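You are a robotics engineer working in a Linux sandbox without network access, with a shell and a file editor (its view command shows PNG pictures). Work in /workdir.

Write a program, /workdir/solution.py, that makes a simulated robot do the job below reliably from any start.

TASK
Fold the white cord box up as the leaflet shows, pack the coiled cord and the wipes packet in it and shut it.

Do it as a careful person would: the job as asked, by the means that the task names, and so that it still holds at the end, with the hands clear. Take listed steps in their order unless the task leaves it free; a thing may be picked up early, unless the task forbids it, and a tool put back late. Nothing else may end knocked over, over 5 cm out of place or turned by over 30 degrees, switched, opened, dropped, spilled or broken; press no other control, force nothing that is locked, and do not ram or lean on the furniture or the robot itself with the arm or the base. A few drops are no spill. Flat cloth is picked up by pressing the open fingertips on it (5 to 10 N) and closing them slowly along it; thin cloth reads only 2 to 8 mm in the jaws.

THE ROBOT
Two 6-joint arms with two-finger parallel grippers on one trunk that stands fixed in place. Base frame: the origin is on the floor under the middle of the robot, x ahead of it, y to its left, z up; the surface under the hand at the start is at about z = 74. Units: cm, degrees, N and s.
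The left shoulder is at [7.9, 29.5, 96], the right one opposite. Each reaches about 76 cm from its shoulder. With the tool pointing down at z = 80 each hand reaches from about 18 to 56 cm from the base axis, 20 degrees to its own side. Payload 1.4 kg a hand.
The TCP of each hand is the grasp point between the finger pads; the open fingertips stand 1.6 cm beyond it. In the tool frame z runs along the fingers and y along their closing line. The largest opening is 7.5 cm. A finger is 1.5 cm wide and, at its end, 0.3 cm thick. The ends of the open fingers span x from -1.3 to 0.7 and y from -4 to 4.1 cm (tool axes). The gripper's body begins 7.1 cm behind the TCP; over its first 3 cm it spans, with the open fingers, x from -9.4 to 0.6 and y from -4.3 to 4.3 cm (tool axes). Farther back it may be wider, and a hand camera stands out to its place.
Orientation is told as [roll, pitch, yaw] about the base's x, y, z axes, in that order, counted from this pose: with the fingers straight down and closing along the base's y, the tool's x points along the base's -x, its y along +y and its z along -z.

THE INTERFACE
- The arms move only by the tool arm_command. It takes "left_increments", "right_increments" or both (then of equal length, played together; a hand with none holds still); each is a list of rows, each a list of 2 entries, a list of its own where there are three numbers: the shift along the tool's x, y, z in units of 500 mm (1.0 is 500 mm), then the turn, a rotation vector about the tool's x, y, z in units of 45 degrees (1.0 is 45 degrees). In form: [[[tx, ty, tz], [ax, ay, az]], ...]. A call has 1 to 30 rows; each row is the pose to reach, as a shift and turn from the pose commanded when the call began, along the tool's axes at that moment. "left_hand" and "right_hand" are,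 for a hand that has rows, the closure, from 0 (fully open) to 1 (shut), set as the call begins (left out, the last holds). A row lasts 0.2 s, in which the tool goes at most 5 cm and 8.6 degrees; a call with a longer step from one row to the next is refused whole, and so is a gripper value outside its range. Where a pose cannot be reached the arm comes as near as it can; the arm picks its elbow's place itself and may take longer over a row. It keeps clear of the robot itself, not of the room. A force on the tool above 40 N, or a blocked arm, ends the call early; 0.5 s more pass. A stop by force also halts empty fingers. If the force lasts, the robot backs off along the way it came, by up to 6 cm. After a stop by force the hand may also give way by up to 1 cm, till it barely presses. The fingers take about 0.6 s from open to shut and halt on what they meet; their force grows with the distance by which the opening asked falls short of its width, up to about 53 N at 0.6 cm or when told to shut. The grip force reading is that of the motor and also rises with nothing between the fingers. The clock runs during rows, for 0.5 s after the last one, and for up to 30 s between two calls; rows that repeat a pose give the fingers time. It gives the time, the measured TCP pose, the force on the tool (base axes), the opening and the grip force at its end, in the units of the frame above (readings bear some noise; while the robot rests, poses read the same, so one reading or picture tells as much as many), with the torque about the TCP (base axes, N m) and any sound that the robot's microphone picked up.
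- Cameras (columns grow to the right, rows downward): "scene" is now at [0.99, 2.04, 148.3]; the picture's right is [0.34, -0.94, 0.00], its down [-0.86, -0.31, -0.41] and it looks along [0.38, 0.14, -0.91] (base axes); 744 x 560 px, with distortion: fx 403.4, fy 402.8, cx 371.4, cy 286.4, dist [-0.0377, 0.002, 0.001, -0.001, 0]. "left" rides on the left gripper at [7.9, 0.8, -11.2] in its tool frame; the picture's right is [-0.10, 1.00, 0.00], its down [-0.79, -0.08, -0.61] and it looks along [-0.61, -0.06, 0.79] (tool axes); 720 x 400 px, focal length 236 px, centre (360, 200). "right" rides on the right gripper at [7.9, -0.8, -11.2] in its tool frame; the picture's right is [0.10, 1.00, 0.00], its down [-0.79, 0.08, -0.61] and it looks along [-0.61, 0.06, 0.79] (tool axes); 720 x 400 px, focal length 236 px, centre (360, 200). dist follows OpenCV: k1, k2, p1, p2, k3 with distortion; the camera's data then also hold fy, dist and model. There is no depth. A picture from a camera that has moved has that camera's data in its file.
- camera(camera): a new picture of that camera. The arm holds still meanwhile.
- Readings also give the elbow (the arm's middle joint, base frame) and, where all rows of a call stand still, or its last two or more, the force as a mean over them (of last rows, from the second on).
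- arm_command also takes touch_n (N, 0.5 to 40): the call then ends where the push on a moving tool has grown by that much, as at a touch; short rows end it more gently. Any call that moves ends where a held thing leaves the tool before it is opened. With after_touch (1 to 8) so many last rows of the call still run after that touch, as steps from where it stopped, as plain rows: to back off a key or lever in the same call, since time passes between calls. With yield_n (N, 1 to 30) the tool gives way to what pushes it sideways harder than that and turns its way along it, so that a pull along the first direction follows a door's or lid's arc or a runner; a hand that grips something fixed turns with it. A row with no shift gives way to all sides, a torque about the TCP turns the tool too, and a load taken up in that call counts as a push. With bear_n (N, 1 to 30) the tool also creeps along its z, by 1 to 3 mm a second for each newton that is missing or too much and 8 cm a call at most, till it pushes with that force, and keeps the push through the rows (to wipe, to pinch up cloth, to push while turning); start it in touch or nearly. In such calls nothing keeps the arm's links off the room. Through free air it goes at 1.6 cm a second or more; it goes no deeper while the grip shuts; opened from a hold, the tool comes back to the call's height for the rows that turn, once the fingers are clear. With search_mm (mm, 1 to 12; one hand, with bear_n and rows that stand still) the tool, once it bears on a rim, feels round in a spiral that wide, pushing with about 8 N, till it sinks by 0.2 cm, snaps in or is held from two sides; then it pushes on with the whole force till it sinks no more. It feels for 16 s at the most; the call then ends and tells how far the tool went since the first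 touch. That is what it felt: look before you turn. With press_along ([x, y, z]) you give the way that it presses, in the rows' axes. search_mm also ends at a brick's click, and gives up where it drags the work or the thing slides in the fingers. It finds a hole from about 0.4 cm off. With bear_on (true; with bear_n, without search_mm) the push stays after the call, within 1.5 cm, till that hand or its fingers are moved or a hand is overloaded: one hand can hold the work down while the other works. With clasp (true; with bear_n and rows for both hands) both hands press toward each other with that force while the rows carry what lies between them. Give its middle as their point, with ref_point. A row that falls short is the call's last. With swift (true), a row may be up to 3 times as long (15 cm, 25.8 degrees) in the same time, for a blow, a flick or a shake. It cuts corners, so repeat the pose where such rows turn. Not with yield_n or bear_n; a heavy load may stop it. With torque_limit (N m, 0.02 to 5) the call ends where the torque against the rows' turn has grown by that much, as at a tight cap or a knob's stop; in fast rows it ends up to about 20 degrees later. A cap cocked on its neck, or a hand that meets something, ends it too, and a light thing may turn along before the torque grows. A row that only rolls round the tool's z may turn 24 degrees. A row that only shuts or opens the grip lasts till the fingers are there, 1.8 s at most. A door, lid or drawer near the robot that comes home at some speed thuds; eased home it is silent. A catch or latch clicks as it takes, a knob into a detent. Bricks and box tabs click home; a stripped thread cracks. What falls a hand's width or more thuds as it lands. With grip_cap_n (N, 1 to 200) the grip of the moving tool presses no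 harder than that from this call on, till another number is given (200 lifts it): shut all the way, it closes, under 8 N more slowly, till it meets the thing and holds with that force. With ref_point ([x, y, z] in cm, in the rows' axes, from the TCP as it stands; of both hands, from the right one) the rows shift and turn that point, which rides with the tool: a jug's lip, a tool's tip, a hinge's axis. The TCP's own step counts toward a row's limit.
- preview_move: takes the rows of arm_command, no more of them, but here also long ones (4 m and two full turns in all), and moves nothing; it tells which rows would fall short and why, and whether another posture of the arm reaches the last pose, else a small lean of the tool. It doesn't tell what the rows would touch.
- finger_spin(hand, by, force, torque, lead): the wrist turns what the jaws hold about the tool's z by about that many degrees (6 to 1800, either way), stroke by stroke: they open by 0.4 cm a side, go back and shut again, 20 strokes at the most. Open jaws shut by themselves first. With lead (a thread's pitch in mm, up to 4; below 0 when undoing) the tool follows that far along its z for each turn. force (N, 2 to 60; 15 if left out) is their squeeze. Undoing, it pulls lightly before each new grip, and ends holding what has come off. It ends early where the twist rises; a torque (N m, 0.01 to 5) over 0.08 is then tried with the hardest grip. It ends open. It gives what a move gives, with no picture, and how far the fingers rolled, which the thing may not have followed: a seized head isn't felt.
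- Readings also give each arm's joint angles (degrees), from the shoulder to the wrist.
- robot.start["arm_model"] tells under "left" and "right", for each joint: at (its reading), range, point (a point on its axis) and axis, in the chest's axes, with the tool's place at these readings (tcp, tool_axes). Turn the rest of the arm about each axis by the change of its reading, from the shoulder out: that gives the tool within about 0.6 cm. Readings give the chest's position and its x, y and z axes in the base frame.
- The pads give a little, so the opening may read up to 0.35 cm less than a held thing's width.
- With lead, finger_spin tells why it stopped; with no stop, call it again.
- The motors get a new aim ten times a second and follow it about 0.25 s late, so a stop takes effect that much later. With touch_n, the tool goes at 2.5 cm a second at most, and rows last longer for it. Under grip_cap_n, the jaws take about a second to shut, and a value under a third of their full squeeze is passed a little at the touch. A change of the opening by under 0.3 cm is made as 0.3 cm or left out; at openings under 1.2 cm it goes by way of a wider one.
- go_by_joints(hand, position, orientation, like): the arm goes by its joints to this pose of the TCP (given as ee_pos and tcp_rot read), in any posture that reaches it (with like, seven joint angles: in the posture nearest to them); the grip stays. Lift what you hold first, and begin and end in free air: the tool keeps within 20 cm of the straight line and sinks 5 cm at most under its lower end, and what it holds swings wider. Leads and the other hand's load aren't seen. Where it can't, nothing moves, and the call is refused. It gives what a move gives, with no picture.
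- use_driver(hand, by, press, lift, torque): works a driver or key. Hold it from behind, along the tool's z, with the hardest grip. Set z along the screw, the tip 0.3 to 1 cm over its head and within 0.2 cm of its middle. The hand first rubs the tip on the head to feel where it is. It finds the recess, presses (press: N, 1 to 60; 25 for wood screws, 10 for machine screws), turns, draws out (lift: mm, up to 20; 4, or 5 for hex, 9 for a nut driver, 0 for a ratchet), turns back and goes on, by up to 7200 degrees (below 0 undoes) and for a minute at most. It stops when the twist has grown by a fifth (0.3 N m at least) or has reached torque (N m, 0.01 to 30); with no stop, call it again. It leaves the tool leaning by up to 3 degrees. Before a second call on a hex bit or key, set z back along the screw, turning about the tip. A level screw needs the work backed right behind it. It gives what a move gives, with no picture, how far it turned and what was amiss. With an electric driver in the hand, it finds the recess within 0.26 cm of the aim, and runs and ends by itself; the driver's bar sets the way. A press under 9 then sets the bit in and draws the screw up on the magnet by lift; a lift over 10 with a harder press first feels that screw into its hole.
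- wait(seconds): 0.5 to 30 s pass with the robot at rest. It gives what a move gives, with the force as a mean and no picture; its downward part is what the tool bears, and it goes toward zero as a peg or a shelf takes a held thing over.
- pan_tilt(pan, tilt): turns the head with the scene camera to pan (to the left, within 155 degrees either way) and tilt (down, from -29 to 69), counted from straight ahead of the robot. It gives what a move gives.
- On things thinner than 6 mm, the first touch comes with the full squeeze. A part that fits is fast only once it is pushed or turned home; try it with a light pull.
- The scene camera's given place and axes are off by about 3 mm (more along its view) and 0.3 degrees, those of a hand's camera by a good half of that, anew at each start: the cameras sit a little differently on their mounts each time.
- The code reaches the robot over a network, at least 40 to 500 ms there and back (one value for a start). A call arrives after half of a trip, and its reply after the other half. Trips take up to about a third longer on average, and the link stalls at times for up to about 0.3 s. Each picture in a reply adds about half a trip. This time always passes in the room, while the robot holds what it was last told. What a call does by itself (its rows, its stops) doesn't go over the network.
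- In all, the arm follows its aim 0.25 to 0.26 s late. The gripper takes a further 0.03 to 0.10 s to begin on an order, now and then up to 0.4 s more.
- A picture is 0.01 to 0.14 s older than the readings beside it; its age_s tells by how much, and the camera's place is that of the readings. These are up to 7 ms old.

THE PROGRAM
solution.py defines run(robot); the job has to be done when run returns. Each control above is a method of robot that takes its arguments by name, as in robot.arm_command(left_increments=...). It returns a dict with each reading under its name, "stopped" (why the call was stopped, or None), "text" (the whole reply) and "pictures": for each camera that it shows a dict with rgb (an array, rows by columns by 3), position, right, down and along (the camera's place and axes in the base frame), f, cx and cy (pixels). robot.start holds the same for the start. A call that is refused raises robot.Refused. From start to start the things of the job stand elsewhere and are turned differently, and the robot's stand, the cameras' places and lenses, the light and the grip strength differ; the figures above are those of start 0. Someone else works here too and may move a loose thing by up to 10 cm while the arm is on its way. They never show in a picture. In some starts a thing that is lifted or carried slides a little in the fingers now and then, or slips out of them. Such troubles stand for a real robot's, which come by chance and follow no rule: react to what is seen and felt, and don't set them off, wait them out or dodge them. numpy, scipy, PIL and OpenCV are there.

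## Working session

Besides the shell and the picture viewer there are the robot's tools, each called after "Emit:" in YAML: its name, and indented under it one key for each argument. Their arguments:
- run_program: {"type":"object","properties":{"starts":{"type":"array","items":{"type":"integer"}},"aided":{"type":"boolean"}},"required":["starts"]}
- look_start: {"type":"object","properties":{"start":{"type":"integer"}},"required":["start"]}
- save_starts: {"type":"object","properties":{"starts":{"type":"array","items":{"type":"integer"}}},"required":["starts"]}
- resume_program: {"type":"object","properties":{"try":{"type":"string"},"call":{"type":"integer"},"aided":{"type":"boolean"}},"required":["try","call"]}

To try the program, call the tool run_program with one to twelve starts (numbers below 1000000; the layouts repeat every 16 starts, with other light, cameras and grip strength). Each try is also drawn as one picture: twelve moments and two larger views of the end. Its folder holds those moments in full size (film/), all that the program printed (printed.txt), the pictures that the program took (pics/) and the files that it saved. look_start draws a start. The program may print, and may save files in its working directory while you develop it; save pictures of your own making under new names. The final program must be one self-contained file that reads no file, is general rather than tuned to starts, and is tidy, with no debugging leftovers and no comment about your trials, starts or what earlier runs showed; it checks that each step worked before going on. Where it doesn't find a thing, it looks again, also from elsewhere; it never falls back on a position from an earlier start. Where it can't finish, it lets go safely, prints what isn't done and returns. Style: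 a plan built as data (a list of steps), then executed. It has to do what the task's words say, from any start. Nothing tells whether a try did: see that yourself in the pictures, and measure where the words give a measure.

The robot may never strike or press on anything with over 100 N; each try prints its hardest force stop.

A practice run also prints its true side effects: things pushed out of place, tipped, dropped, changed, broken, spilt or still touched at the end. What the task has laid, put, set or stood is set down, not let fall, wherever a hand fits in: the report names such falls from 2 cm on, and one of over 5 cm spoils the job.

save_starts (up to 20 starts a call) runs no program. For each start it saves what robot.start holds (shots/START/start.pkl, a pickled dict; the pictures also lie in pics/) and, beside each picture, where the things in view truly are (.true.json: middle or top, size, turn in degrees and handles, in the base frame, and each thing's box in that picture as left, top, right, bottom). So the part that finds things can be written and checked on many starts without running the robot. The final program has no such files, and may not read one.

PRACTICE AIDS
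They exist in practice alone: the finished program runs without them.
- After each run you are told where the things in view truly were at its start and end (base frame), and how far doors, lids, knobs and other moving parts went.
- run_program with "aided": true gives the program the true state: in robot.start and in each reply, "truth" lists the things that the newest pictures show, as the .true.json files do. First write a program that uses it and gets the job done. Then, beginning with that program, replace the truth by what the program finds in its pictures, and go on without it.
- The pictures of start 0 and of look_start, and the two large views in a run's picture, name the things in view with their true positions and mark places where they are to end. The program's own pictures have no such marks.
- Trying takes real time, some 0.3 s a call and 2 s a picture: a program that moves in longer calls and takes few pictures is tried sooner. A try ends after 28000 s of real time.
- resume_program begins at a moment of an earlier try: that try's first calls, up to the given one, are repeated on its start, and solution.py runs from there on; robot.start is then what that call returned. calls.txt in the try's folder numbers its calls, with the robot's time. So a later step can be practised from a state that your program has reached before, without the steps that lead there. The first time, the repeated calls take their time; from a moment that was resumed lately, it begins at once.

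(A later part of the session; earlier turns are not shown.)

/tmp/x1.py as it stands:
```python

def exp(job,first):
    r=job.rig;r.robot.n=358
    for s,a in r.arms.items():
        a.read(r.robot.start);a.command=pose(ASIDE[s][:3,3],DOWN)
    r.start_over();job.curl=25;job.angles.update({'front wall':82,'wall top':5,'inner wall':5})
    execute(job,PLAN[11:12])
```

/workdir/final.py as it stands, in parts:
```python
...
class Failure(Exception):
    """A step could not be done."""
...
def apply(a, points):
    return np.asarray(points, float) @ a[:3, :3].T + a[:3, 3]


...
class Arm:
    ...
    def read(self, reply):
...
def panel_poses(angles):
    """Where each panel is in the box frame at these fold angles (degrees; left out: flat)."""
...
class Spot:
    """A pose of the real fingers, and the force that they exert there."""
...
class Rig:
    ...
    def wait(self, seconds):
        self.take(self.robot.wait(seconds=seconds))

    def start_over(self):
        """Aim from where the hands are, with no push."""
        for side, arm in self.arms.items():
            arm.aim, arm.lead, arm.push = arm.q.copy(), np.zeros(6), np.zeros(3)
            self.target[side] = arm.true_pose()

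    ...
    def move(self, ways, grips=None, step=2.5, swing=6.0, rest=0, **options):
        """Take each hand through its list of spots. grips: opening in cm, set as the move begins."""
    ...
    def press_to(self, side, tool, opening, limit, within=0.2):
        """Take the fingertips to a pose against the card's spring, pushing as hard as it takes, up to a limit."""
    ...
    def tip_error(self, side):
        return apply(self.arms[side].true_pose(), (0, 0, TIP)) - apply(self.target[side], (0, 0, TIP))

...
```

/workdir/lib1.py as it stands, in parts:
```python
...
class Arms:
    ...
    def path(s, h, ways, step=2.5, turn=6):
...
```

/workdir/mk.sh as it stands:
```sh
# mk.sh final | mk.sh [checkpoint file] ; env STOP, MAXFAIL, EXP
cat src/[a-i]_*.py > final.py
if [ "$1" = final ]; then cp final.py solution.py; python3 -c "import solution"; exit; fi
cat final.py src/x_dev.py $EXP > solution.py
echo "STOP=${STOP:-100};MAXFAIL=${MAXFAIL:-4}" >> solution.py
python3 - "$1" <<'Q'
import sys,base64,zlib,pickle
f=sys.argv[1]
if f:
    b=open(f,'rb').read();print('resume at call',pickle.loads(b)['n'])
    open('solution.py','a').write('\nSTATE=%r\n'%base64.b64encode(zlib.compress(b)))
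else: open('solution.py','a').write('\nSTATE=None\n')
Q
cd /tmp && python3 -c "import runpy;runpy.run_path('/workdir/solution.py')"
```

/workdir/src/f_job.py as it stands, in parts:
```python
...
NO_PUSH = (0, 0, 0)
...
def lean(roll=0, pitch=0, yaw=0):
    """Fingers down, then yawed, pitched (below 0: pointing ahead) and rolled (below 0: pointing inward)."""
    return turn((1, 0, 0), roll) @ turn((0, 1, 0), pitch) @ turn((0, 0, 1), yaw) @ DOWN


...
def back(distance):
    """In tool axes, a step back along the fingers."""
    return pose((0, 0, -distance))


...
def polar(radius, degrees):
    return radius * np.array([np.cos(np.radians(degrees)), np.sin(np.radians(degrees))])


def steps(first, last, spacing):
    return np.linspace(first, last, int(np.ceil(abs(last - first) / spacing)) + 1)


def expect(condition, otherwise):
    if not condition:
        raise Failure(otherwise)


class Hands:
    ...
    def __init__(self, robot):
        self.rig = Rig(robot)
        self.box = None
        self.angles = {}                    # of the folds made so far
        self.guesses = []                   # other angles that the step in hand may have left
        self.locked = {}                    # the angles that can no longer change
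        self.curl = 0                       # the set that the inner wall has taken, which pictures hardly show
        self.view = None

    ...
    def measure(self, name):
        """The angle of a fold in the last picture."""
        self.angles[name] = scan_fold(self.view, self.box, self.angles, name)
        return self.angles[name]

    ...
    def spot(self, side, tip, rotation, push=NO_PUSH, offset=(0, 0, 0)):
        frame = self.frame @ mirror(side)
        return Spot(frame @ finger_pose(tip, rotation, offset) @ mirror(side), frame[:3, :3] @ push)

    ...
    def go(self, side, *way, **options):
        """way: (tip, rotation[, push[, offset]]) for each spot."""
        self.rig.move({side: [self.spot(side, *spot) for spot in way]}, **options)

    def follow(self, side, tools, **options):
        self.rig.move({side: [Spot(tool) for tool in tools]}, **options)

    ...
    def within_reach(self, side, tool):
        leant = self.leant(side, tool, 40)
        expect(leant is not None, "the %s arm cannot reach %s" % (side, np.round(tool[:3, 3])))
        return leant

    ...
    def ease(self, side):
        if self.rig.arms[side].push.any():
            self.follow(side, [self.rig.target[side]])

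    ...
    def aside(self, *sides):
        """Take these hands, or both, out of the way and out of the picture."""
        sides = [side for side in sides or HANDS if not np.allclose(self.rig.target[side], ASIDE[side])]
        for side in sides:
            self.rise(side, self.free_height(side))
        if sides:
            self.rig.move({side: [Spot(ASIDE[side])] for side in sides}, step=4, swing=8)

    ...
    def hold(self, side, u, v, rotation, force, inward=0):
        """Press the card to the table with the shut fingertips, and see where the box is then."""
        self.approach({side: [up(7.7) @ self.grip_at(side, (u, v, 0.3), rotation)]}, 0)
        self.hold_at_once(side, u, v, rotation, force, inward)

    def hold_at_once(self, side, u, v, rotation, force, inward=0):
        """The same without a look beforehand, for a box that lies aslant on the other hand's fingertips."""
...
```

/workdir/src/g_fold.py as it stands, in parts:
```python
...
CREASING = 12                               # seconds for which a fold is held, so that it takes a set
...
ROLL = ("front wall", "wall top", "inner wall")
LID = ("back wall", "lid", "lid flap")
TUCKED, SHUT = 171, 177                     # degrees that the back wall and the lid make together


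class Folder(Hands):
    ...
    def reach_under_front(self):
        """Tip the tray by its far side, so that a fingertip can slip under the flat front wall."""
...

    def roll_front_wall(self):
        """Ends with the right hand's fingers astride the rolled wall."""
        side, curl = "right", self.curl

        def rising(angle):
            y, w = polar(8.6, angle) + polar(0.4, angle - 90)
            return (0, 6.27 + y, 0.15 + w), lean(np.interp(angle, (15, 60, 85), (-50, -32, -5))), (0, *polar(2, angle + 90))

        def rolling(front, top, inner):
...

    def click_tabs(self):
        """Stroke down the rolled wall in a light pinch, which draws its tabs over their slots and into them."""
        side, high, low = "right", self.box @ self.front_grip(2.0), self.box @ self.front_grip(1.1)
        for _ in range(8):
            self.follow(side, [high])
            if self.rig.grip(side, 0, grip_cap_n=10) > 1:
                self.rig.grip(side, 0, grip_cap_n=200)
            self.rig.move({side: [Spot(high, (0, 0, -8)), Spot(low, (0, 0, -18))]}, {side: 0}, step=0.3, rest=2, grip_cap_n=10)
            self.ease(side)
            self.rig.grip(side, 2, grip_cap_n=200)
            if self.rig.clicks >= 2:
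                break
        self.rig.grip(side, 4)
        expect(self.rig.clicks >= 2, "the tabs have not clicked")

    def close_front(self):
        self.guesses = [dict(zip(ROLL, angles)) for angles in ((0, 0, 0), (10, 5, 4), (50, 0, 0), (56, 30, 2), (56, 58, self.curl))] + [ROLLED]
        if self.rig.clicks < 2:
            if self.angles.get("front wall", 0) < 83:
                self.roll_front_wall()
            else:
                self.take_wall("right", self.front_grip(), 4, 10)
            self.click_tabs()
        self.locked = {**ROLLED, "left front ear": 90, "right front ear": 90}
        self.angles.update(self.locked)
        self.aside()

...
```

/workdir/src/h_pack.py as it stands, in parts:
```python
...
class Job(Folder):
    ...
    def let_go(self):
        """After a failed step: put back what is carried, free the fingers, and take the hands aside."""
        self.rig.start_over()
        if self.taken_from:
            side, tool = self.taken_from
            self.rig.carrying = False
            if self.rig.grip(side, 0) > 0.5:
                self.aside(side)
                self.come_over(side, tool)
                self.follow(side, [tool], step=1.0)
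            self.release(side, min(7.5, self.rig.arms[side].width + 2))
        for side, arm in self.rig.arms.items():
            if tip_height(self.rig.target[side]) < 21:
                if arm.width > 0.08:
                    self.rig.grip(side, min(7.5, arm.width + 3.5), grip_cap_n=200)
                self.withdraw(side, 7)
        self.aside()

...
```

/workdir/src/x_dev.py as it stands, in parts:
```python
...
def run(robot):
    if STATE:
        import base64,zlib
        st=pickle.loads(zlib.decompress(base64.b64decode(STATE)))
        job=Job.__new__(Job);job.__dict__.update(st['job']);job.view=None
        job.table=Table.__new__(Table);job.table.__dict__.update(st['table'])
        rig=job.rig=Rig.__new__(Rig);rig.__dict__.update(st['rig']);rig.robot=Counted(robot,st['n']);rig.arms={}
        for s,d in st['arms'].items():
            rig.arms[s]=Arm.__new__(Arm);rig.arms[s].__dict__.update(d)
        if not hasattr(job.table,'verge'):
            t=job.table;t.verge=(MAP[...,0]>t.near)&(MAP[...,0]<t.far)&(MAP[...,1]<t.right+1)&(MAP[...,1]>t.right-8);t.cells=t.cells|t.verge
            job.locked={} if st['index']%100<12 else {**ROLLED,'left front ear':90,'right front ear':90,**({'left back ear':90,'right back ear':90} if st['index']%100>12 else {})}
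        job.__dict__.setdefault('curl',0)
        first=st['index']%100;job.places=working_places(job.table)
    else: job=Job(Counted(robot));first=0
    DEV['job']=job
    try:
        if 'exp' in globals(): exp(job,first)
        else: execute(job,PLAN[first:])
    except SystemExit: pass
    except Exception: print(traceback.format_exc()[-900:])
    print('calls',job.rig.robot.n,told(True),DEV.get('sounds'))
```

Emit:
resume_program:
  try: "078_start42"
  call: 358
  aided: true

```text
start 42: the program ran to its end; ended at 1093 s after 278 calls; force stops 3, the hardest at 40 N; side effects: none; picture: runs/081_start42/film.png
truly, at the start (base frame, cm): white cord box middle [36.4, -3.4, 74.1], turned -107.0 degrees; coiled cord middle [42.6, 20.0, 74.8], turned -80.0 degrees; white cord box inside top [36.6, -3.4, 74.3], turned -107.0 degrees; wipes packet middle [38.6, -26.6, 74.8], turned -45.0 degrees; white cord box left front ear middle [31.0, 9.4, 74.1], turned to -0.0 degrees (shut 90.0, open 0.0); white cord box left side middle [39.5, 6.9, 74.1], turned to -0.0 degrees (shut 90.0, open 0.0); white cord box right back ear middle [41.6, -16.1, 74.1], turned to 0.0 degrees (shut 90.0, open 0.0); white cord box front wall middle [28.1, -0.9, 74.1], turned to -0.0 degrees (shut 90.0, open 0.0); white cord box right side middle [33.3, -13.7, 74.1], turned to -0.0 degrees (shut 90.0, open 0.0); white cord box wall top middle [25.6, -0.2, 74.1], turned to -0.0 degrees (shut 90.0, open 0.0); white cord box inner wall middle [23.0, 0.6, 74.1], turned to 0.0 degrees (shut 90.0, open 0.0); white cord box right lid wing middle [50.0, -17.5, 74.1], turned to 0.0 degrees (shut 90.0, open 0.0); white cord box left back ear middle [47.7, 4.5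, 74.1], turned to 0.0 degrees (shut 90.0, open 0.0); white cord box right front ear middle [24.9, -11.2, 74.1], turned to -0.0 degrees (shut 90.0, open 0.0); white cord box back wall middle [44.7, -5.8, 74.1], turned to -0.0 degrees (shut 90.0, open 0.0); orange plug middle [42.9, -43.6, 74.5], turned -90.0 degrees
truly, at the end (base frame, cm): white cord box middle [34.1, -3.2, 74.2], turned 1.0 degrees; coiled cord middle [47.0, 41.1, 74.8], turned -101.0 degrees; white cord box inside top [34.1, -3.0, 74.3], turned 1.0 degrees; wipes packet middle [53.1, -27.6, 74.8], turned 0.0 degrees; orange patch cord middle [29.3, -46.0, 74.2]; white cord box lid flap middle [33.8, 21.2, 74.2], turned to 0.3 degrees (shut 90.0, open 0.0); orange plug middle [42.9, -43.6, 74.5], turned -90.0 degrees; orange plug middle [42.9, -48.4, 74.5], turned -90.0 degrees; white cord box wall top middle [34.2, -13.7, 75.4], turned to 134.8 degrees (shut 90.0, open 0.0); blue patch cord middle [28.9, -55.4, 74.2]; white cord box lid middle [33.9, 13.6, 74.2], turned to 0.0 degrees (shut 90.0, open 0.0); blue plug middle [42.5, -53.0, 74.5], turned -90.0 degrees; white cord box left lid wing middle [24.2, 13.7, 74.2], turned to 1.2 degrees (shut 90.0, open 0.0); white cord box left front ear middle [28.0, -9.1, 77.2], turned to 91.3 degrees (shut 90.0, open 0.0); white cord box front wall middle [34.2, -11.7, 74.7], turned to 13.3 degrees (shut 90.0, open 0.0); white cord box inner wall middle [34.2, -11.2, 75.0], turned to 46.4 degrees (shut 90.0, open 0.0)
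truly, parts that move: white cord box left front ear turns from 90 (shut) to 0 (open) degrees: -0 at the start, -4.2 to 163.7 on the way, 91.3 at the end; white cord box left side turns from 90 (shut) to 0 (open) degrees: -0 at the start, -0.2 to 136.5 on the way, 74.8 at the end; white cord box right back ear turns from 90 (shut) to 0 (open) degrees: 0 at the start, -5.4 to 161.9 on the way, 72.3 at the end; white cord box front wall turns from 90 (shut) to 0 (open) degrees: -0 at the start, -0 to 94.1 on the way, 13.3 at the end; white cord box right side turns from 90 (shut) to 0 (open) degrees: -0 at the start, -0 to 137.1 on the way, 72.4 at the end; white cord box wall top turns from 90 (shut) to 0 (open) degrees: -0 at the start, -0 to 141.5 on the way, 134.8 at the end; white cord box inner wall turns from 90 (shut) to 0 (open) degrees: 0 at the start, 0 to 62 on the way, 46.4 at the end; white cord box right lid wing turns from 90 (shut) to 0 (open) degrees: 0 at the start, 0 to 1.5 on the way, 0.8 at the end
Could not roll the front wall over the ears till its tabs click: a move was cut short: right hand out of reach, approached as far as the arm can: row 1 (row 1: the arm would meet the other arm; short by 1.2 cm and 2.0 degrees).
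Could not let go: a move was cut short: left hand out of reach, approached as far as the arm can: row 2 (row 2: the arm would meet the other arm; short by 3.3 cm and 6.0 degrees).
Could not let go: a move was cut short: left hand out of reach, approached as far as the arm can: row 9 (row 9: joint 4 at its end (1 is at the shoulder); short by 0.5 cm and 1.0 degrees).
  at call 399 Lb88 Rb79 | 32.5 8.6 74.2 y90.9 t0
Could not roll the front wall over the ears till its tabs click: a move was cut short: stopped in row 7 (right hand): the force on the tool passed its limit at 40 N (the readings are from after the stop); the commanded pose is now the measured one.
  at call 485 Lf91 F21 T56 I30 | 34.1 -2.5 74.2 y90.9 t0
Could not roll the front wall over the ears till its tabs click: a move was cut short: stopped in row 7 (right hand): the force on the tool passed its limit at 40 N (the readings are from after the stop); the commanded pose is now the measured one.
  at call 549 Lf91 F19 T49 I25 | 34.0 -3.7 74.1 y91.8 t0
Could not roll the front wall over the ears till its tabs click: a move was cut short: stopped in row 7 (right hand): the force on the tool passed its limit at 40 N (the readings are from after the stop); the commanded pose is now the measured one.
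  at call 636 Lf91 F13 T135 I46 | 34.1 -3.2 74.2 y90.9 t0
calls 636 Lf91 F13 T135 I46 | 34.1 -3.2 74.2 y90.9 t0 C(47.0 41.1 74.8 y-101 t0) W(53.1 -27.6 74.8 y0 t0) None
```

```bash
cd /workdir; head -48 runs/081_start42/log.txt | cut -c1-200
```

```text
==== step 11 roll the front wall over the ears till its tabs click call 358 t 716
359 LOC 33.6 0.2 y89.6 Ls81 Rs81 Lf103 Rf99 Lb86 Rb88 F82 T5 I5 || T58 I33 | 33.6 0.4 74.2 y0.0 t0 C(47.0 41.1 74.8 y-101 t0) W(53.1 -27.6 74.8 y0 t0)
360 roll_front_wall:1147>hold>approach:988  l(-2.5 1.4 7.5) e(-1.0 0.8 -0.5) p(0 0 0) w0.00 | Ls81 Rs82 Lf89 Rf89 Lb88 Rb90 F54 T58 I33 | 33.6 0.4 74.2 y89.6 t0
361 LOC 33.5 0.2 y89.5 Ls82 Rs81 Lf102 Rf99 Lb86 Rb88 F55 T53 I39 || Ls81 Rs82 Lf89 Rf89 Lb88 Rb90 F54 T58 I33 | 33.6 0.4 74.2 y89.6 t0 C(47.0 41.1 74.8 y-101 t0) W(53.1 -27.6 74.8 y0 t0)
362 roll_front_wall:1147>hold>hold_at_once:1004  l(-2.1 0.9 1.7) e(-0.6 0.3 -0.3) p(0 0 0) w0.00 | Ls81 Rs82 Lf89 Rf89 Lb88 Rb90 F54 T58 I33 | 33.6 0.4 74.2 y89.6 t0
363 roll_front_wall:1147>hold>hold_at_once:1005  l(-2.0 1.1 -0.2) e(-0.5 0.5 -0.5) p(0 0 -20) w0.00 | Ls81 Rs84 Lf89 Rf89 Lb88 Rb79 F54 T58 I33 | 33.6 0.4 74.1 y89.6 t0
364 LOC 33.5 0.2 y89.5 Ls82 Rs83 Lf101 Rf99 Lb85 Rb88 F56 T48 I42 || Ls81 Rs84 Lf89 Rf89 Lb88 Rb79 F54 T58 I33 | 33.6 0.4 74.1 y89.6 t0 C(47.0 41.1 74.8 y-101 t0) W(53.1 -27.6 74.8 y0 t0)
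365 close_front:1188>roll_front_wall:1148  r(-0.7 17.3 7.2) e(-0.7 0.3 -0.1) p(0 0 0) w5.83 | Ls81 Rs84 Lf89 Rf89 Lb88 Rb79 F54 T58 I33 | 33.6 0.4 74.1 y89.6 t0
366 close_front:1188>roll_front_wall>press:1138  r(-0.1 10.2 6.5) e(-0.1 0.0 -0.1) p(0 0 0) w5.83 | Ls81 Rs84 Lf89 Rf89 Lb88 Rb78 F54 T58 I33 | 33.6 0.4 74.1 y89.6 t0
367 close_front:1188>roll_front_wall>press:1138  r(-0.0 7.7 6.6) e(-0.0 0.1 -0.1) p(0 0 0) w5.83 | Ls81 Rs84 Lf89 Rf89 Lb88 Rb78 F60 T58 I33 | 33.6 0.4 74.1 y89.6 t0
368 close_front:1188>roll_front_wall>press:1138  r(-0.2 5.4 6.0) e(-0.2 0.1 -0.1) p(0 0 0) w5.83 | Ls81 Rs84 Lf89 Rf89 Lb88 Rb78 F54 T58 I33 | 33.6 0.4 74.1 y89.6 t0
369 close_front:1188>roll_front_wall>press:1138  r(0.0 5.0 5.1) e(0.0 0.1 -0.1) p(0 0 0) w5.83 | Ls81 Rs84 Lf89 Rf89 Lb88 Rb78 F54 T59 I33 | 33.6 0.4 74.1 y89.6 t0
370 close_front:1188>roll_front_wall>press:1138  r(0.1 6.1 4.6) e(0.1 0.5 -0.2) p(0 0 0) w5.83 | Ls81 Rs84 Lf89 Rf89 Lb88 Rb78 F41 T62 I33 | 33.6 0.4 74.1 y89.6 t0
371 close_front:1188>roll_front_wall>press:1138  r(0.0 5.8 4.6) e(0.0 0.2 -0.2) p(-1 -1 -1) w5.83 | Ls81 Rs84 Lf89 Rf89 Lb88 Rb78 F42 T65 I33 | 33.6 0.4 74.1 y89.6 t0
372 close_front:1188>roll_front_wall>press:1138  r(0.1 6.2 4.5) e(0.1 -0.1 0.0) p(-1 -1 -1) w5.83 | Ls81 Rs84 Lf89 Rf89 Lb88 Rb78 F39 T65 I33 | 33.6 0.4 74.1 y89.6 t0
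373 close_front:1188>roll_front_wall>press:1138  r(-0.1 6.7 4.1) e(-0.1 -0.4 -0.1) p(-1 -1 -1) w5.83 | Ls81 Rs84 Lf89 Rf89 Lb88 Rb78 F37 T61 I33 | 33.6 0.4 74.1 y89.6 t0
374 close_front:1188>roll_front_wall>press:1138  r(-0.3 7.2 4.1) e(-0.3 0.1 -0.1) p(-0 -0 -0) w5.83 | Ls81 Rs84 Lf89 Rf89 Lb88 Rb78 F43 T58 I33 | 33.6 0.4 74.1 y89.6 t0
375 close_front:1188>roll_front_wall>press:1138  r(0.1 7.1 4.1) e(0.1 0.0 -0.1) p(0 -0 0) w5.83 | Ls81 Rs84 Lf89 Rf89 Lb88 Rb78 F43 T58 I33 | 33.6 0.4 74.1 y89.6 t0
376 close_front:1188>roll_front_wall>press:1138  r(-0.0 8.0 3.7) e(-0.0 0.1 -0.1) p(0 -0 0) w5.83 | Ls81 Rs84 Lf89 Rf89 Lb88 Rb78 F43 T58 I33 | 33.6 0.4 74.1 y89.6 t0
378 close_front:1188>roll_front_wall:1155  r(0.0 6.4 6.2) e(0.0 0.0 -0.0) p(0 0 0) w5.83 | Ls81 Rs84 Lf89 Rf89 Lb88 Rb78 F43 T58 I33 | 33.6 0.4 74.1 y89.6 t0
379 close_front:1188>roll_front_wall>press:1138  r(0.0 5.9 5.4) e(0.0 -0.0 0.1) p(0 0 0) w5.83 | Ls81 Rs84 Lf89 Rf89 Lb88 Rb78 F43 T58 I33 | 33.6 0.4 74.1 y89.6 t0
380 close_front:1188>roll_front_wall>press:1138  r(0.2 5.9 4.7) e(0.2 0.1 0.3) p(0 0 0) w5.83 | Ls81 Rs84 Lf89 Rf89 Lb88 Rb78 F39 T63 I33 | 33.6 0.4 74.1 y89.6 t0
381 close_front:1188>roll_front_wall>press:1138  r(0.1 5.9 4.4) e(0.1 0.1 0.0) p(-0 -1 -1) w5.83 | Ls81 Rs84 Lf89 Rf89 Lb88 Rb78 F35 T69 I35 | 33.6 0.4 74.1 y89.6 t0
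382 close_front:1188>roll_front_wall>press:1138  r(0.1 5.9 3.8) e(0.1 0.1 0.3) p(-0 -1 -1) w5.83 | Ls81 Rs84 Lf89 Rf89 Lb88 Rb78 F30 T81 I39 | 33.6 0.4 74.1 y89.6 t0
383 close_front:1188>roll_front_wall>press:1138  r(0.1 6.0 3.5) e(0.1 0.2 0.0) p(-0 -1 -2) w5.83 | Ls82 Rs84 Lf89 Rf89 Lb88 Rb78 F26 T83 I40 | 33.6 0.4 74.1 y89.6 t0
384 close_front:1188>roll_front_wall>press:1138  r(0.2 6.2 3.7) e(0.2 1.4 0.4) p(-0 -1 -2) w4.07 | Ls83 Rs86 Lf106 Rf100 Lb88 Rb78 F33 T87 I38 | 33.6 0.4 74.1 y89.6 t0
385 close_front:1188>roll_front_wall>press:1138  r(0.1 6.2 3.6) e(0.1 1.3 0.3) p(-1 -4 -7) w4.10 | Ls83 Rs86 Lf106 Rf100 Lb88 Rb78 F33 T87 I38 | 33.6 0.4 74.1 y89.6 t0
386 close_front:1188>roll_front_wall>press:1138  r(0.1 6.0 3.5) e(0.1 1.2 0.2) p(-2 -7 -10) w4.10 | Ls83 Rs86 Lf106 Rf100 Lb88 Rb78 F33 T90 I35 | 33.6 0.4 74.1 y89.6 t0
387 close_front:1188>roll_front_wall>press:1138  r(0.1 6.0 3.4) e(0.1 1.2 0.1) p(-2 -10 -12) w4.14 | Ls83 Rs86 Lf105 Rf99 Lb88 Rb78 F32 T96 I29 | 33.6 0.4 74.1 y89.6 t0
   SHORT 388 time: 679.6 / left_ee_pos: [31.53, 2.23, 75.19] / left_tcp_rot: [-29.6, 0.2, -3.9] / left_ft_force: [0.7, 0.8, 20.3] / left_ft_torque: [-0.19, -0.2, -0.02] / left_gripper_width: 0.0 / lef
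388 close_front:1188>roll_front_wall>press:1138  r(0.1 6.0 3.5) e(0.1 1.2 0.1) p(-3 -12 -12) w4.14 | Ls83 Rs86 Lf105 Rf99 Lb88 Rb78 F32 T96 I29 | 33.6 0.4 74.1 y89.6 t0
## Could not roll the front wall over the ears till its tabs click: a move was cut short: right hand out of reach, approached as far as the arm can: row 1 (row 1: the arm would meet the other arm; sho
   SHORT 389 time: 680.7 / left_ee_pos: [31.62, 2.45, 75.38] / left_tcp_rot: [-29.7, -0.3, -4.1] / left_ft_force: [4.0, -5.5, -0.1] / left_ft_torque: [-0.18, 0.0, 0.04] / left_gripper_width: 0.0 / lef
389 let_go:1616>withdraw>retreat:957  l(-1.9 1.3 -0.0) e(0.0 -3.4 -5.8) p(0 0 0) w0.00 | Ls83 Rs86 Lf104 Rf99 Lb88 Rb78 F32 T96 I28 | 33.6 0.5 74.1 y89.4 t0
## Could not let go: a move was cut short: left hand out of reach, approached as far as the arm can: row 2 (row 2: the arm would meet the other arm; short by 3.3 cm and 6.0 degrees).
390 let_go:1616>withdraw>retreat:957  l(-2.8 6.6 5.3) e(-0.9 1.8 -0.7) p(0 0 0) w0.00 | Ls82 Rs82 Lf91 Rf88 Lb88 Rb79 F20 T72 I38 | 32.5 8.3 76.0 y90.8 t17
391 let_go:1615  r(-0.5 -0.1 2.5) e(-0.6 -6.1 -0.9) p(0 0 0) w7.49 | Ls81 Rs82 Lf91 Rf88 Lb88 Rb79 F37 T58 I33 | 32.5 8.6 74.2 y91.0 t0
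392 let_go:1616>withdraw>retreat:957  r(-0.6 1.4 8.2) e(-0.6 -4.6 -2.3) p(0 0 0) w7.49 | Ls81 Rs82 Lf91 Rf88 Lb88 Rb79 F37 T58 I33 | 32.5 8.6 74.2 y91.0 t0
393 aside:982>rise>retreat:957  l(-2.3 6.4 7.5) e(-0.4 1.6 -0.5) p(0 0 0) w0.00 | Ls81 Rs82 Lf91 Rf88 Lb88 Rb79 F37 T58 I33 | 32.5 8.6 74.2 y91.0 t0
   SHORT 394 time: 688.6 / left_ee_pos: [30.1, 34.92, 101.83] / left_tcp_rot: [4.0, 3.0, -2.6] / left_ft_force: [-5.5, -0.6, -4.0] / left_ft_torque: [-0.08, -0.14, 0.1] / left_gripper_width: 0.0 / lef
394 let_go:1617>aside:984  l(-3.8 34.5 25.9) e(0.0 -0.2 1.5) p(0 0 0) w0.00 r(-3.2 32.7 15.9) e(0.0 -2.5 -8.5) p(0 0 0) w7.49 | Lb88 | 32.5 8.6 74.2 y90.9 t0
## Could not let go: a move was cut short: left hand out of reach, approached as far as the arm can: row 9 (row 9: joint 4 at its end (1 is at the shoulder); short by 0.5 cm and 1.0 degrees).
395 let_go:1615  r(-3.7 33.0 15.8) e(-0.5 0.2 -0.1) p(0 0 0) w7.49 | Lb88 | 32.5 8.6 74.2 y90.9 t0
396 let_go:1616>withdraw>retreat:957  r(-2.6 34.8 22.7) e(0.4 0.7 -0.0) p(0 0 0) w7.49 | Lb88 Rb79 | 32.5 8.6 74.2 y90.9 t0
397 let_go:1617>aside:984  l(-4.3 35.4 24.8) e(-0.5 0.6 0.5) p(0 0 0) w0.00 r(-3.3 35.3 24.5) e(-0.1 0.0 0.2) p(0 0 0) w7.49 | Lb88 Rb79 | 32.5 8.6 74.2 y90.9 t0
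==== end 11 False Lb88 Rb79 | 32.5 8.6 74.2 y90.9 t0 C(47.0 41.1 74.8 y-101 t0) W(53.1 -27.6 74.8 y0 t0)
##   at call 399 Lb88 Rb79 | 32.5 8.6 74.2 y90.9 t0
==== step 11 roll the front wall over the ears till its tabs click call 399 t 790
```

```bash
cd /workdir; cat > /tmp/e5.py <<'Q'
import sys; sys.path.insert(0,'/workdir'); from sub import sub
s=open('/workdir/src/g_fold.py').read()
a=s.index('    def roll_front_wall(self):');b=s.index('    def click_tabs(self):')
new='''    def press_wall(self, limit, *states):
        for state in states:
            self.rig.press_to("right", *self.rolling(*state), limit=limit, within=0.3)

    def rolling(self, *angles):
        """The pose with the leading fingertip on the inner wall, and an opening at which the other clears the front wall."""
        u, _, w = apply(panel_poses(dict(zip(ROLL, angles)))["inner wall"], (-15.1, 0, -0.1))
        opening = 6.75 + u if angles[2] > 20 else 5.8
        return self.spot("right", (0, -u, w - 0.3 * min(1, angles[2] / 12)), lean(-3), NO_PUSH, (0, -opening / 2 - 0.1, 0)).pose, opening

    def raise_front_wall(self):
        side = "right"

        def rising(angle):
            y, w = polar(8.6, angle) + polar(0.4, angle - 90)
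            return (0, 6.27 + y, 0.15 + w), lean(np.interp(angle, (15, 60, 85), (-50, -32, -5))), (0, *polar(2, angle + 90))
        self.reach_under_front()
        self.hold_at_once("left", *FLOOR_HOLD)
        expect(self.measure("front wall") > 3, "the fingertip is not under the front wall")
        self.go(side, *[rising(angle) for angle in steps(15, 83, 8)], step=0.8)
        self.rig.move({side: [Spot(self.rolling(82, 5, 5)[0], self.rig.arms[side].push)]}, {side: 5.8}, step=0.8)
        self.press_wall(10, (92, 15, 10), (93, 30, 12))

    def roll_over_ears(self):
        side = "right"
        self.press_wall(10, (94, 44, 12), (94, 58, 12))
        # The wall pushes the ears in and wedges between them. Drawing it out frees them, and creases its top.
        for _ in range(3):
            self.press_wall(10, (86, 72, 12), (76, 84, 12), (66, 94, 12), (56, 104, 12))
            self.rig.wait(CREASING)
            self.follow(side, [self.rolling(*state)[0] for state in ((58, 85, 8), (62, 58, 3), (72, 56, 3), (80, 56, 3))], step=0.6)
            self.press_wall(18, (83, 66, 8), (83, 80, 12), (84, 92, 14))
            if self.press_inner_wall_down():
                return
        raise Failure("the inner wall does not go down")

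    def press_inner_wall_down(self):
        self.press_wall(18, (86, 92, 26), (87, 92, 40), (88, 92, 54), (88, 92, 66))
        self.rig.wait(2)
        self.curled = self.rig.tip_error("right")[2] < 0.8
        return self.curled

    def right_curled_wall(self):
        """The wall has sprung back with its inner part curled: stand it up with the trailing fingertip."""
        def trailing(y, w, roll, opening):
            return self.spot("right", (0, y, w), lean(roll), NO_PUSH, (0, opening / 2, 0)).pose, opening
        self.follow("right", [trailing(12.5, 10, -25, 7.5)[0], trailing(11, 2, -25, 7.5)[0]], grips={"right": 7.5})
        for state in ((8.6, 2.8, -25, 7.5), (7, 3.6, -25, 7.5), (7.2, 3.6, -25, 6.5), (7.2, 3.6, -25, 5.5), (7.2, 3.6, -25, 4.6),
                      (7, 3.6, -14, 4.3), (6.9, 3.5, -3, 4.1)):
            self.rig.press_to("right", *trailing(*state), limit=12, within=0.3)
        expect(self.press_inner_wall_down(), "the inner wall does not go down")

    def roll_front_wall(self):
        """Ends with the right hand's fingers astride the rolled wall."""
        side = "right"
        if self.curled:
            self.hold("left", *FLOOR_HOLD)
            self.right_curled_wall()
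        else:
            if self.angles.get("front wall", 0) < 25:
                self.raise_front_wall()
            else:
                self.hold("left", *FLOOR_HOLD)
                self.go(side, ((0, 17, 12), lean(-3)), ((0, 17, 7.3), lean(-3)), grips={side: 5.8})
            self.roll_over_ears()
        self.ease(side)
        self.rig.move({"left": [Spot(self.rig.target["left"], (0, 0, -9))]})
        self.follow("left", [self.within_reach("left", self.rig.target["left"] @ back(8))])
        self.aside("left")
        for opening in (2.1, 1.4):
            self.rig.press_to(side, self.spot(side, (0, 6.45 - opening / 2, 1.7), lean()).pose, opening, limit=6, within=0.3)

'''
s=s[:a]+new+s[b:]
s=s.replace('''(56, 58, self.curl))]''','''(56, 58, 2 + 33 * self.curled))]''')
s=s.replace('''LID = ("back wall", "lid", "lid flap")
''','''LID = ("back wall", "lid", "lid flap")
FLOOR_HOLD = (-1.5, 0.2, lean(-32), 20)     # of the left hand, between the back ears and the wall that is rolled
''')
open('/workdir/src/g_fold.py','w').write(s)
sub('f_job.py','''        self.curl = 0                       # the set that the inner wall has taken, which pictures hardly show
''','''        self.curled = False                 # whether the inner wall has been bent, which pictures hardly show
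''')
sub('h_pack.py','''        self.rig.start_over()
        if self.taken_from:''','''        pushing = [side for side, arm in self.rig.arms.items() if arm.push.any()]
        self.rig.start_over()
        if pushing:
            self.rig.move({side: [Spot(self.rig.target[side])] for side in pushing})
        if self.taken_from:''')
s=open('/workdir/src/x_dev.py').read()
s=s.replace("job.__dict__.setdefault('curl',0)","job.__dict__.setdefault('curled',False)")
open('/workdir/src/x_dev.py','w').write(s)
Q
python3 /tmp/e5.py; sed -i 's/job.curl=25/job.curled=True/' /tmp/x1.py; MAXFAIL=1 EXP=/tmp/x1.py bash mk.sh runs/078_start42/ck_11.pkl
```

```text
resume at call 285
```

Emit:
resume_program:
  try: "078_start42"
  call: 358
  aided: true

```text
start 42: the program ran to its end; ended at 679 s after 40 calls; force stops 1, the hardest at 40 N; side effects: none; picture: runs/082_start42/film.png
truly, at the start (base frame, cm): white cord box middle [36.4, -3.4, 74.1], turned -107.0 degrees; coiled cord middle [42.6, 20.0, 74.8], turned -80.0 degrees; white cord box inside top [36.6, -3.4, 74.3], turned -107.0 degrees; wipes packet middle [38.6, -26.6, 74.8], turned -45.0 degrees; white cord box left front ear middle [31.0, 9.4, 74.1], turned to -0.0 degrees (shut 90.0, open 0.0); white cord box left side middle [39.5, 6.9, 74.1], turned to -0.0 degrees (shut 90.0, open 0.0); white cord box right back ear middle [41.6, -16.1, 74.1], turned to 0.0 degrees (shut 90.0, open 0.0); white cord box front wall middle [28.1, -0.9, 74.1], turned to -0.0 degrees (shut 90.0, open 0.0); white cord box right side middle [33.3, -13.7, 74.1], turned to -0.0 degrees (shut 90.0, open 0.0); white cord box wall top middle [25.6, -0.2, 74.1], turned to -0.0 degrees (shut 90.0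, open 0.0); white cord box inner wall middle [23.0, 0.6, 74.1], turned to 0.0 degrees (shut 90.0, open 0.0); white cord box right lid wing middle [50.0, -17.5, 74.1], turned to 0.0 degrees (shut 90.0, open 0.0); white cord box left back ear middle [47.7, 4.5, 74.1], turned to 0.0 degrees (shut 90.0, open 0.0); white cord box right front ear middle [24.9, -11.2, 74.1], turned to -0.0 degrees (shut 90.0, open 0.0); white cord box back wall middle [44.7, -5.8, 74.1], turned to -0.0 degrees (shut 90.0, open 0.0); orange plug middle [42.9, -43.6, 74.5], turned -90.0 degrees
truly, at the end (base frame, cm): white cord box middle [33.8, 0.8, 74.2], turned 0.0 degrees; coiled cord middle [47.0, 41.1, 74.8], turned -101.0 degrees; white cord box inside top [33.8, 0.9, 74.3], turned 0.0 degrees; wipes packet middle [53.1, -27.6, 74.8], turned 0.0 degrees; white cord box lid flap middle [33.8, 25.1, 74.2], turned to 0.4 degrees (shut 90.0, open 0.0); orange patch cord middle [29.3, -46.0, 74.2]; orange plug middle [42.9, -43.6, 74.5], turned -90.0 degrees; white cord box lid middle [33.8, 17.5, 74.2], turned to 0.1 degrees (shut 90.0, open 0.0); white cord box left lid wing middle [24.1, 17.8, 74.2], turned to 0.5 degrees (shut 90.0, open 0.0); orange plug middle [42.9, -48.4, 74.5], turned -90.0 degrees; blue patch cord middle [28.9, -55.4, 74.2]; blue plug middle [42.5, -53.0, 74.5], turned -90.0 degrees; white cord box right lid wing middle [43.5, 17.8, 74.2], turned to 1.1 degrees (shut 90.0, open 0.0); white cord box wall top middle [33.8, -8.4, 78.3], turned to 16.1 degrees (shut 90.0, open 0.0); white cord box inner wall middle [33.8, -6.7, 80.1], turned to 70.3 degrees (shut 90.0, open 0.0); blue plug middle [42.5, -57.8, 74.5], turned -90.0 degrees
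truly, parts that move: white cord box left front ear turns from 90 (shut) to 0 (open) degrees: -0 at the start, -0 to 100.2 on the way, 88.8 at the end; white cord box left side turns from 90 (shut) to 0 (open) degrees: -0 at the start, -0 to 88 on the way, 81.4 at the end; white cord box right back ear turns from 90 (shut) to 0 (open) degrees: 0 at the start, 0 to 89.8 on the way, 84 at the end; white cord box front wall turns from 90 (shut) to 0 (open) degrees: -0 at the start, -0 to 83.4 on the way, 54 at the end; white cord box right side turns from 90 (shut) to 0 (open) degrees: -0 at the start, -0 to 88 on the way, 81.7 at the end; white cord box wall top turns from 90 (shut) to 0 (open) degrees: -0 at the start, -2.1 to 58.5 on the way, 16.1 at the end; white cord box inner wall turns from 90 (shut) to 0 (open) degrees: 0 at the start, 0 to 123.8 on the way, 70.3 at the end; white cord box right lid wing turns from 90 (shut) to 0 (open) degrees: 0 at the start, 0 to 1.1 on the way, 1.1 at the end
Could not roll the front wall over the ears till its tabs click: a move was cut short: stopped in row 2 (right hand): the force on the tool passed its limit at 40 N (the readings are from after the stop); the commanded pose is now the measured one.
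  at call 398 T16 I70 | 33.8 0.8 74.2 y0.0 t0
calls 398 T16 I70 | 33.8 0.8 74.2 y0.0 t0 C(47.0 41.1 74.8 y-101 t0) W(53.1 -27.6 74.8 y0 t0) None
```

```bash
cd /workdir; cat runs/082_start42/log.txt | cut -c1-200 | head -70
```

```text
==== step 11 roll the front wall over the ears till its tabs click call 358 t 0
359 LOC 33.6 0.2 y89.6 Ls81 Rs81 Lf103 Rf99 Lb86 Rb88 F82 T5 I5 || T58 I33 | 33.6 0.4 74.2 y0.0 t0 C(47.0 41.1 74.8 y-101 t0) W(53.1 -27.6 74.8 y0 t0)
360 roll_front_wall:1178>hold>approach:988  l(-2.4 0.9 7.5) e(-0.9 0.7 -0.5) p(0 0 0) w0.00 | Ls81 Rs82 Lf89 Rf89 Lb88 Rb90 F54 T58 I33 | 33.6 0.4 74.2 y89.6 t0
361 LOC 33.6 0.2 y89.6 Ls81 Rs81 Lf101 Rf99 Lb86 Rb88 F55 T52 I40 || Ls81 Rs82 Lf89 Rf89 Lb88 Rb90 F54 T58 I33 | 33.6 0.4 74.2 y89.6 t0 C(47.0 41.1 74.8 y-101 t0) W(53.1 -27.6 74.8 y0 t0)
362 roll_front_wall:1178>hold>hold_at_once:1004  l(-2.1 0.5 1.7) e(-0.6 0.3 -0.3) p(0 0 0) w0.00 | Ls81 Rs82 Lf89 Rf89 Lb88 Rb90 F54 T58 I33 | 33.6 0.4 74.2 y89.6 t0
363 roll_front_wall:1178>hold>hold_at_once:1005  l(-2.0 0.7 -0.2) e(-0.5 0.5 -0.5) p(0 0 -20) w0.00 | Ls81 Rs82 Lf89 Rf89 Lb88 Rb84 F54 T58 I33 | 33.6 0.4 74.1 y89.6 t0
364 LOC 33.6 0.2 y89.6 Ls81 Rs82 Lf102 Rf99 Lb85 Rb88 F54 T52 I40 || Ls81 Rs82 Lf89 Rf89 Lb88 Rb84 F54 T58 I33 | 33.6 0.4 74.1 y89.6 t0 C(47.0 41.1 74.8 y-101 t0) W(53.1 -27.6 74.8 y0 t0)
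365 close_front:1213>roll_front_wall>right_curled_wall:1168  r(-0.6 7.9 3.4) e(-0.6 0.3 -0.2) p(0 0 0) w7.49 | Ls81 Rs82 Lf89 Rf89 Lb88 Rb84 F48 T58 I33 | 33.6 0.4 74.1 y89.6 t0
366 close_front:1213>roll_front_wall>right_curled_wall:1171  r(-0.0 5.3 4.3) e(-0.0 0.1 -0.1) p(0 0 0) w7.49 | Ls81 Rs82 Lf89 Rf89 Lb88 Rb84 F51 T58 I33 | 33.6 0.4 74.1 y89.6 t0
367 close_front:1213>roll_front_wall>right_curled_wall:1171  r(-0.0 4.1 4.8) e(-0.0 0.5 -0.4) p(0 0 0) w7.49 | Ls81 Rs82 Lf89 Rf89 Lb88 Rb84 F67 T58 I33 | 33.6 0.4 74.1 y89.6 t0
368 close_front:1213>roll_front_wall>right_curled_wall:1171  r(0.1 3.8 5.0) e(0.1 0.2 -0.2) p(-0 -1 0) w7.49 | Ls81 Rs82 Lf89 Rf89 Lb88 Rb84 F71 T58 I33 | 33.6 0.4 74.1 y89.6 t0
369 close_front:1213>roll_front_wall>right_curled_wall:1171  r(0.0 4.4 4.9) e(0.0 0.1 -0.1) p(-0 -1 0) w6.52 | Ls81 Rs82 Lf90 Rf89 Lb88 Rb84 F72 T57 I33 | 33.6 0.4 74.1 y89.6 t0
370 close_front:1213>roll_front_wall>right_curled_wall:1171  r(-0.0 4.8 4.7) e(-0.0 0.1 -0.1) p(-0 -1 0) w5.51 | Ls81 Rs82 Lf90 Rf89 Lb88 Rb84 F73 T57 I33 | 33.6 0.4 74.1 y89.6 t0
371 close_front:1213>roll_front_wall>right_curled_wall:1171  r(-0.0 5.6 4.3) e(-0.0 0.5 -0.3) p(-0 -1 0) w4.86 | Ls81 Rs82 Lf90 Rf89 Lb88 Rb84 F64 T38 I67 | 33.6 0.4 74.1 y89.6 t0
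372 close_front:1213>roll_front_wall>right_curled_wall:1171  r(-0.1 5.4 4.4) e(-0.1 0.3 -0.2) p(-0 -2 1) w4.86 | Ls81 Rs82 Lf90 Rf89 Lb88 Rb84 F64 T36 I68 | 33.6 0.4 74.1 y89.6 t0
373 close_front:1213>roll_front_wall>right_curled_wall:1171  r(0.0 5.4 4.4) e(0.0 0.3 -0.2) p(-0 -2 2) w4.86 | Ls81 Rs82 Lf90 Rf89 Lb88 Rb84 F65 T36 I68 | 33.6 0.4 74.1 y89.6 t0
374 close_front:1213>roll_front_wall>right_curled_wall:1171  r(-0.1 5.3 4.4) e(-0.1 0.2 -0.1) p(-0 -2 2) w4.86 | Ls81 Rs82 Lf90 Rf89 Lb88 Rb84 F65 T35 I68 | 33.6 0.4 74.1 y89.6 t0
375 close_front:1213>roll_front_wall>right_curled_wall:1171  r(-0.1 4.8 4.1) e(-0.1 -0.1 -0.0) p(-0 -2 2) w4.54 | Ls81 Rs82 Lf90 Rf89 Lb88 Rb84 F75 T9 I97 | 33.6 0.4 74.1 y89.6 t0
376 close_front:1213>roll_front_wall>right_curled_wall:1171  r(-0.1 4.3 3.8) e(-0.1 -0.6 0.2) p(-0 -2 2) w4.50 | Ls84 Rs82 Lf100 Rf89 Lb88 Rb84 F83 T5 I101 | 33.6 0.4 74.1 y89.6 t0
377 close_front:1213>roll_front_wall>right_curled_wall:1171  r(-0.0 4.4 3.8) e(-0.0 -0.5 0.2) p(-0 -1 0) w4.46 | Ls84 Rs82 Lf100 Rf89 Lb88 Rb84 F83 T5 I102 | 33.6 0.4 74.1 y89.6 t0
378 close_front:1213>roll_front_wall>right_curled_wall:1171  r(0.1 4.6 3.7) e(0.1 -0.3 0.1) p(0 -1 -1) w4.46 | Ls84 Rs82 Lf99 Rf88 Lb88 Rb84 F83 T5 I103 | 33.6 0.4 74.1 y89.6 t0
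379 close_front:1213>roll_front_wall>right_curled_wall:1171  r(-0.0 4.5 3.8) e(-0.0 -0.4 0.2) p(0 -1 -4) w4.46 | Ls84 Rs82 Lf99 Rf88 Lb88 Rb84 F83 T5 I103 | 33.6 0.4 74.1 y89.6 t0
380 close_front:1213>roll_front_wall>right_curled_wall:1171  r(0.0 4.7 3.7) e(0.0 -0.1 0.1) p(0 -0 -4) w4.46 | Ls84 Rs82 Lf99 Rf88 Lb88 Rb84 F82 T5 I103 | 33.6 0.4 74.1 y89.6 t0
381 right_curled_wall:1172>press_inner_wall_down>press_wall:1124  r(0.0 4.7 3.6) e(0.0 -0.1 0.3) p(0 -0 -4) w4.46 | Ls84 Rs82 Lf99 Rf88 Lb88 Rb84 F82 T5 I103 | 33.6 0.4 74.1 y89.6 t0
382 right_curled_wall:1172>press_inner_wall_down>press_wall:1124  r(0.0 4.6 3.6) e(0.0 -0.2 0.3) p(0 0 -5) w4.46 | Ls84 Rs82 Lf98 Rf88 Lb88 Rb84 F82 T5 I104 | 33.6 0.4 74.1 y89.6 t0
383 right_curled_wall:1172>press_inner_wall_down>press_wall:1124  r(0.1 4.7 3.6) e(0.1 -0.1 0.3) p(1 0 -6) w4.46 | Ls84 Rs82 Lf98 Rf88 Lb88 Rb84 F82 T5 I104 | 33.6 0.4 74.1 y89.6 t0
384 right_curled_wall:1172>press_inner_wall_down>press_wall:1124  r(0.1 4.8 3.5) e(0.1 -0.2 1.0) p(1 0 -6) w4.43 | Ls84 Rs82 Lf98 Rf88 Lb88 Rb84 F82 T2 I106 | 33.6 0.4 74.1 y89.6 t0
385 right_curled_wall:1172>press_inner_wall_down>press_wall:1124  r(0.0 4.8 3.5) e(0.0 -0.2 0.9) p(1 -1 -11) w4.43 | Ls84 Rs82 Lf97 Rf88 Lb88 Rb84 F82 T2 I107 | 33.6 0.4 74.1 y89.6 t0
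386 right_curled_wall:1172>press_inner_wall_down>press_wall:1124  r(-0.0 4.9 3.4) e(-0.0 -0.1 0.9) p(1 -2 -16) w4.43 | Ls84 Rs83 Lf97 Rf88 Lb88 Rb84 F81 T2 I107 | 33.6 0.4 74.1 y89.6 t0
387 right_curled_wall:1172>press_inner_wall_down>press_wall:1124  r(-0.1 4.8 3.4) e(-0.1 -0.2 0.8) p(1 -2 -18) w4.43 | Ls84 Rs83 Lf96 Rf88 Lb88 Rb84 F81 T2 I107 | 33.6 0.4 74.1 y89.6 t0
388 right_curled_wall:1172>press_inner_wall_down>press_wall:1124  r(-0.0 4.9 3.3) e(-0.0 -0.1 0.8) p(1 -2 -18) w4.43 | Ls85 Rs83 Lf96 Rf88 Lb88 Rb84 F81 T2 I108 | 33.6 0.4 74.1 y89.6 t0
389 right_curled_wall:1172>press_inner_wall_down>press_wall:1124  r(-0.0 4.9 3.3) e(-0.0 -0.4 1.4) p(1 -2 -18) w4.43 | Ls85 Rs83 Lf96 Rf88 Lb88 Rb84 F81 T2 I108 | 33.6 0.4 74.1 y89.6 t0
   STOP 390 stopped in row 2 (right hand): the force on the tool passed its limit at 40 N (the readings are from after the stop); the commanded pose is now the me
390 right_curled_wall:1172>press_inner_wall_down>press_wall:1124  r(-0.0 4.8 2.8) e(-0.0 -0.5 0.9) p(1 -3 -18) w4.03 | Ls88 Rs88 Lf89 Rf89 Lb88 Rb84 F82 I122 | 33.7 0.4 74.1 y89.6 t0
## Could not roll the front wall over the ears till its tabs click: a move was cut short: stopped in row 2 (right hand): the force on the tool passed its limit at 40 N (the readings are from after the
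391 let_go:1631  l(-1.9 0.4 0.0) e(0.0 -0.0 0.0) p(0 0 0) w0.00 r(-0.1 4.8 2.8) e(-0.1 -0.0 0.0) p(0 0 0) w4.03 | Ls88 Rs88 Lf89 Rf89 Lb88 Rb84 F82 T-2 I124 | 33.7 0.4 74.1 y89.6 t0
392 let_go:1644>withdraw>retreat:957  l(-1.3 4.0 5.9) e(0.5 -0.0 -0.1) p(0 0 0) w0.00 | Ls88 Rs88 Lf89 Rf89 Lb88 Rb84 F82 T-2 I124 | 33.7 0.4 74.2 y89.6 t0
393 let_go:1643  r(-0.1 4.8 2.8) e(-0.1 0.0 0.0) p(0 0 0) w7.49 | Ls82 Rs82 Lf89 Rf89 Lb88 Rb84 F58 T16 I70 | 33.6 0.6 74.2 y89.6 t0
394 let_go:1644>withdraw>retreat:957  r(0.3 5.2 9.7) e(0.4 -0.1 -0.0) p(0 0 0) w7.49 | Ls81 Rs82 Lf89 Rf89 Lb88 Rb84 F54 T16 I70 | 33.8 0.8 74.2 y90.0 t0
395 aside:982>rise>retreat:957  l(-1.4 4.1 7.8) e(0.4 0.1 -0.2) p(0 0 0) w0.00 | Ls81 Rs82 Lf89 Rf89 Lb88 Rb84 F54 T16 I70 | 33.8 0.8 74.2 y90.0 t0
396 let_go:1645>aside:984  l(-3.3 34.4 24.3) e(0.5 -0.4 -0.0) p(0 0 0) w0.00 r(-2.8 35.1 24.3) e(0.5 -0.1 -0.0) p(0 0 0) w7.49 | T16 I70 | 33.8 0.8 74.2 y0.0 t0
==== end 11 False T16 I70 | 33.8 0.8 74.2 y0.0 t0 C(47.0 41.1 74.8 y-101 t0) W(53.1 -27.6 74.8 y0 t0)
##   at call 398 T16 I70 | 33.8 0.8 74.2 y0.0 t0
## calls 398 T16 I70 | 33.8 0.8 74.2 y0.0 t0 C(47.0 41.1 74.8 y-101 t0) W(53.1 -27.6 74.8 y0 t0) None
```

```bash
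cd /workdir; cat > /tmp/e6.py <<'Q'
import sys; sys.path.insert(0,'/workdir'); from sub import sub
sub('g_fold.py','''trailing(12.5, 10, -25, 7.5)[0], trailing(11, 2, -25, 7.5)[0]], grips={"right": 7.5})
        for state in ((8.6, 2.8, -25, 7.5), (7, 3.6, -25, 7.5), (7.2, 3.6, -25, 6.5), (7.2, 3.6, -25, 5.5), (7.2, 3.6, -25, 4.6),
                      (7, 3.6, -14, 4.3), (6.9, 3.5, -3, 4.1)):
''','''trailing(11.5, 10, -20, 7.5)[0], trailing(10.8, 2.4, -20, 7.5)[0]], grips={"right": 7.5})
        for state in ((8.6, 3, -28, 7.5), (6.2, 3.7, -36, 7.5), (6.3, 3.7, -36, 6.6), (6.3, 3.7, -36, 5.7), (6.3, 3.7, -36, 4.9),
                      (6.5, 3.7, -20, 4.3), (6.8, 3.5, -3, 4.1)):
''')
Q
python3 /tmp/e6.py; MAXFAIL=1 EXP=/tmp/x1.py bash mk.sh runs/078_start42/ck_11.pkl
```

```text
resume at call 285
```

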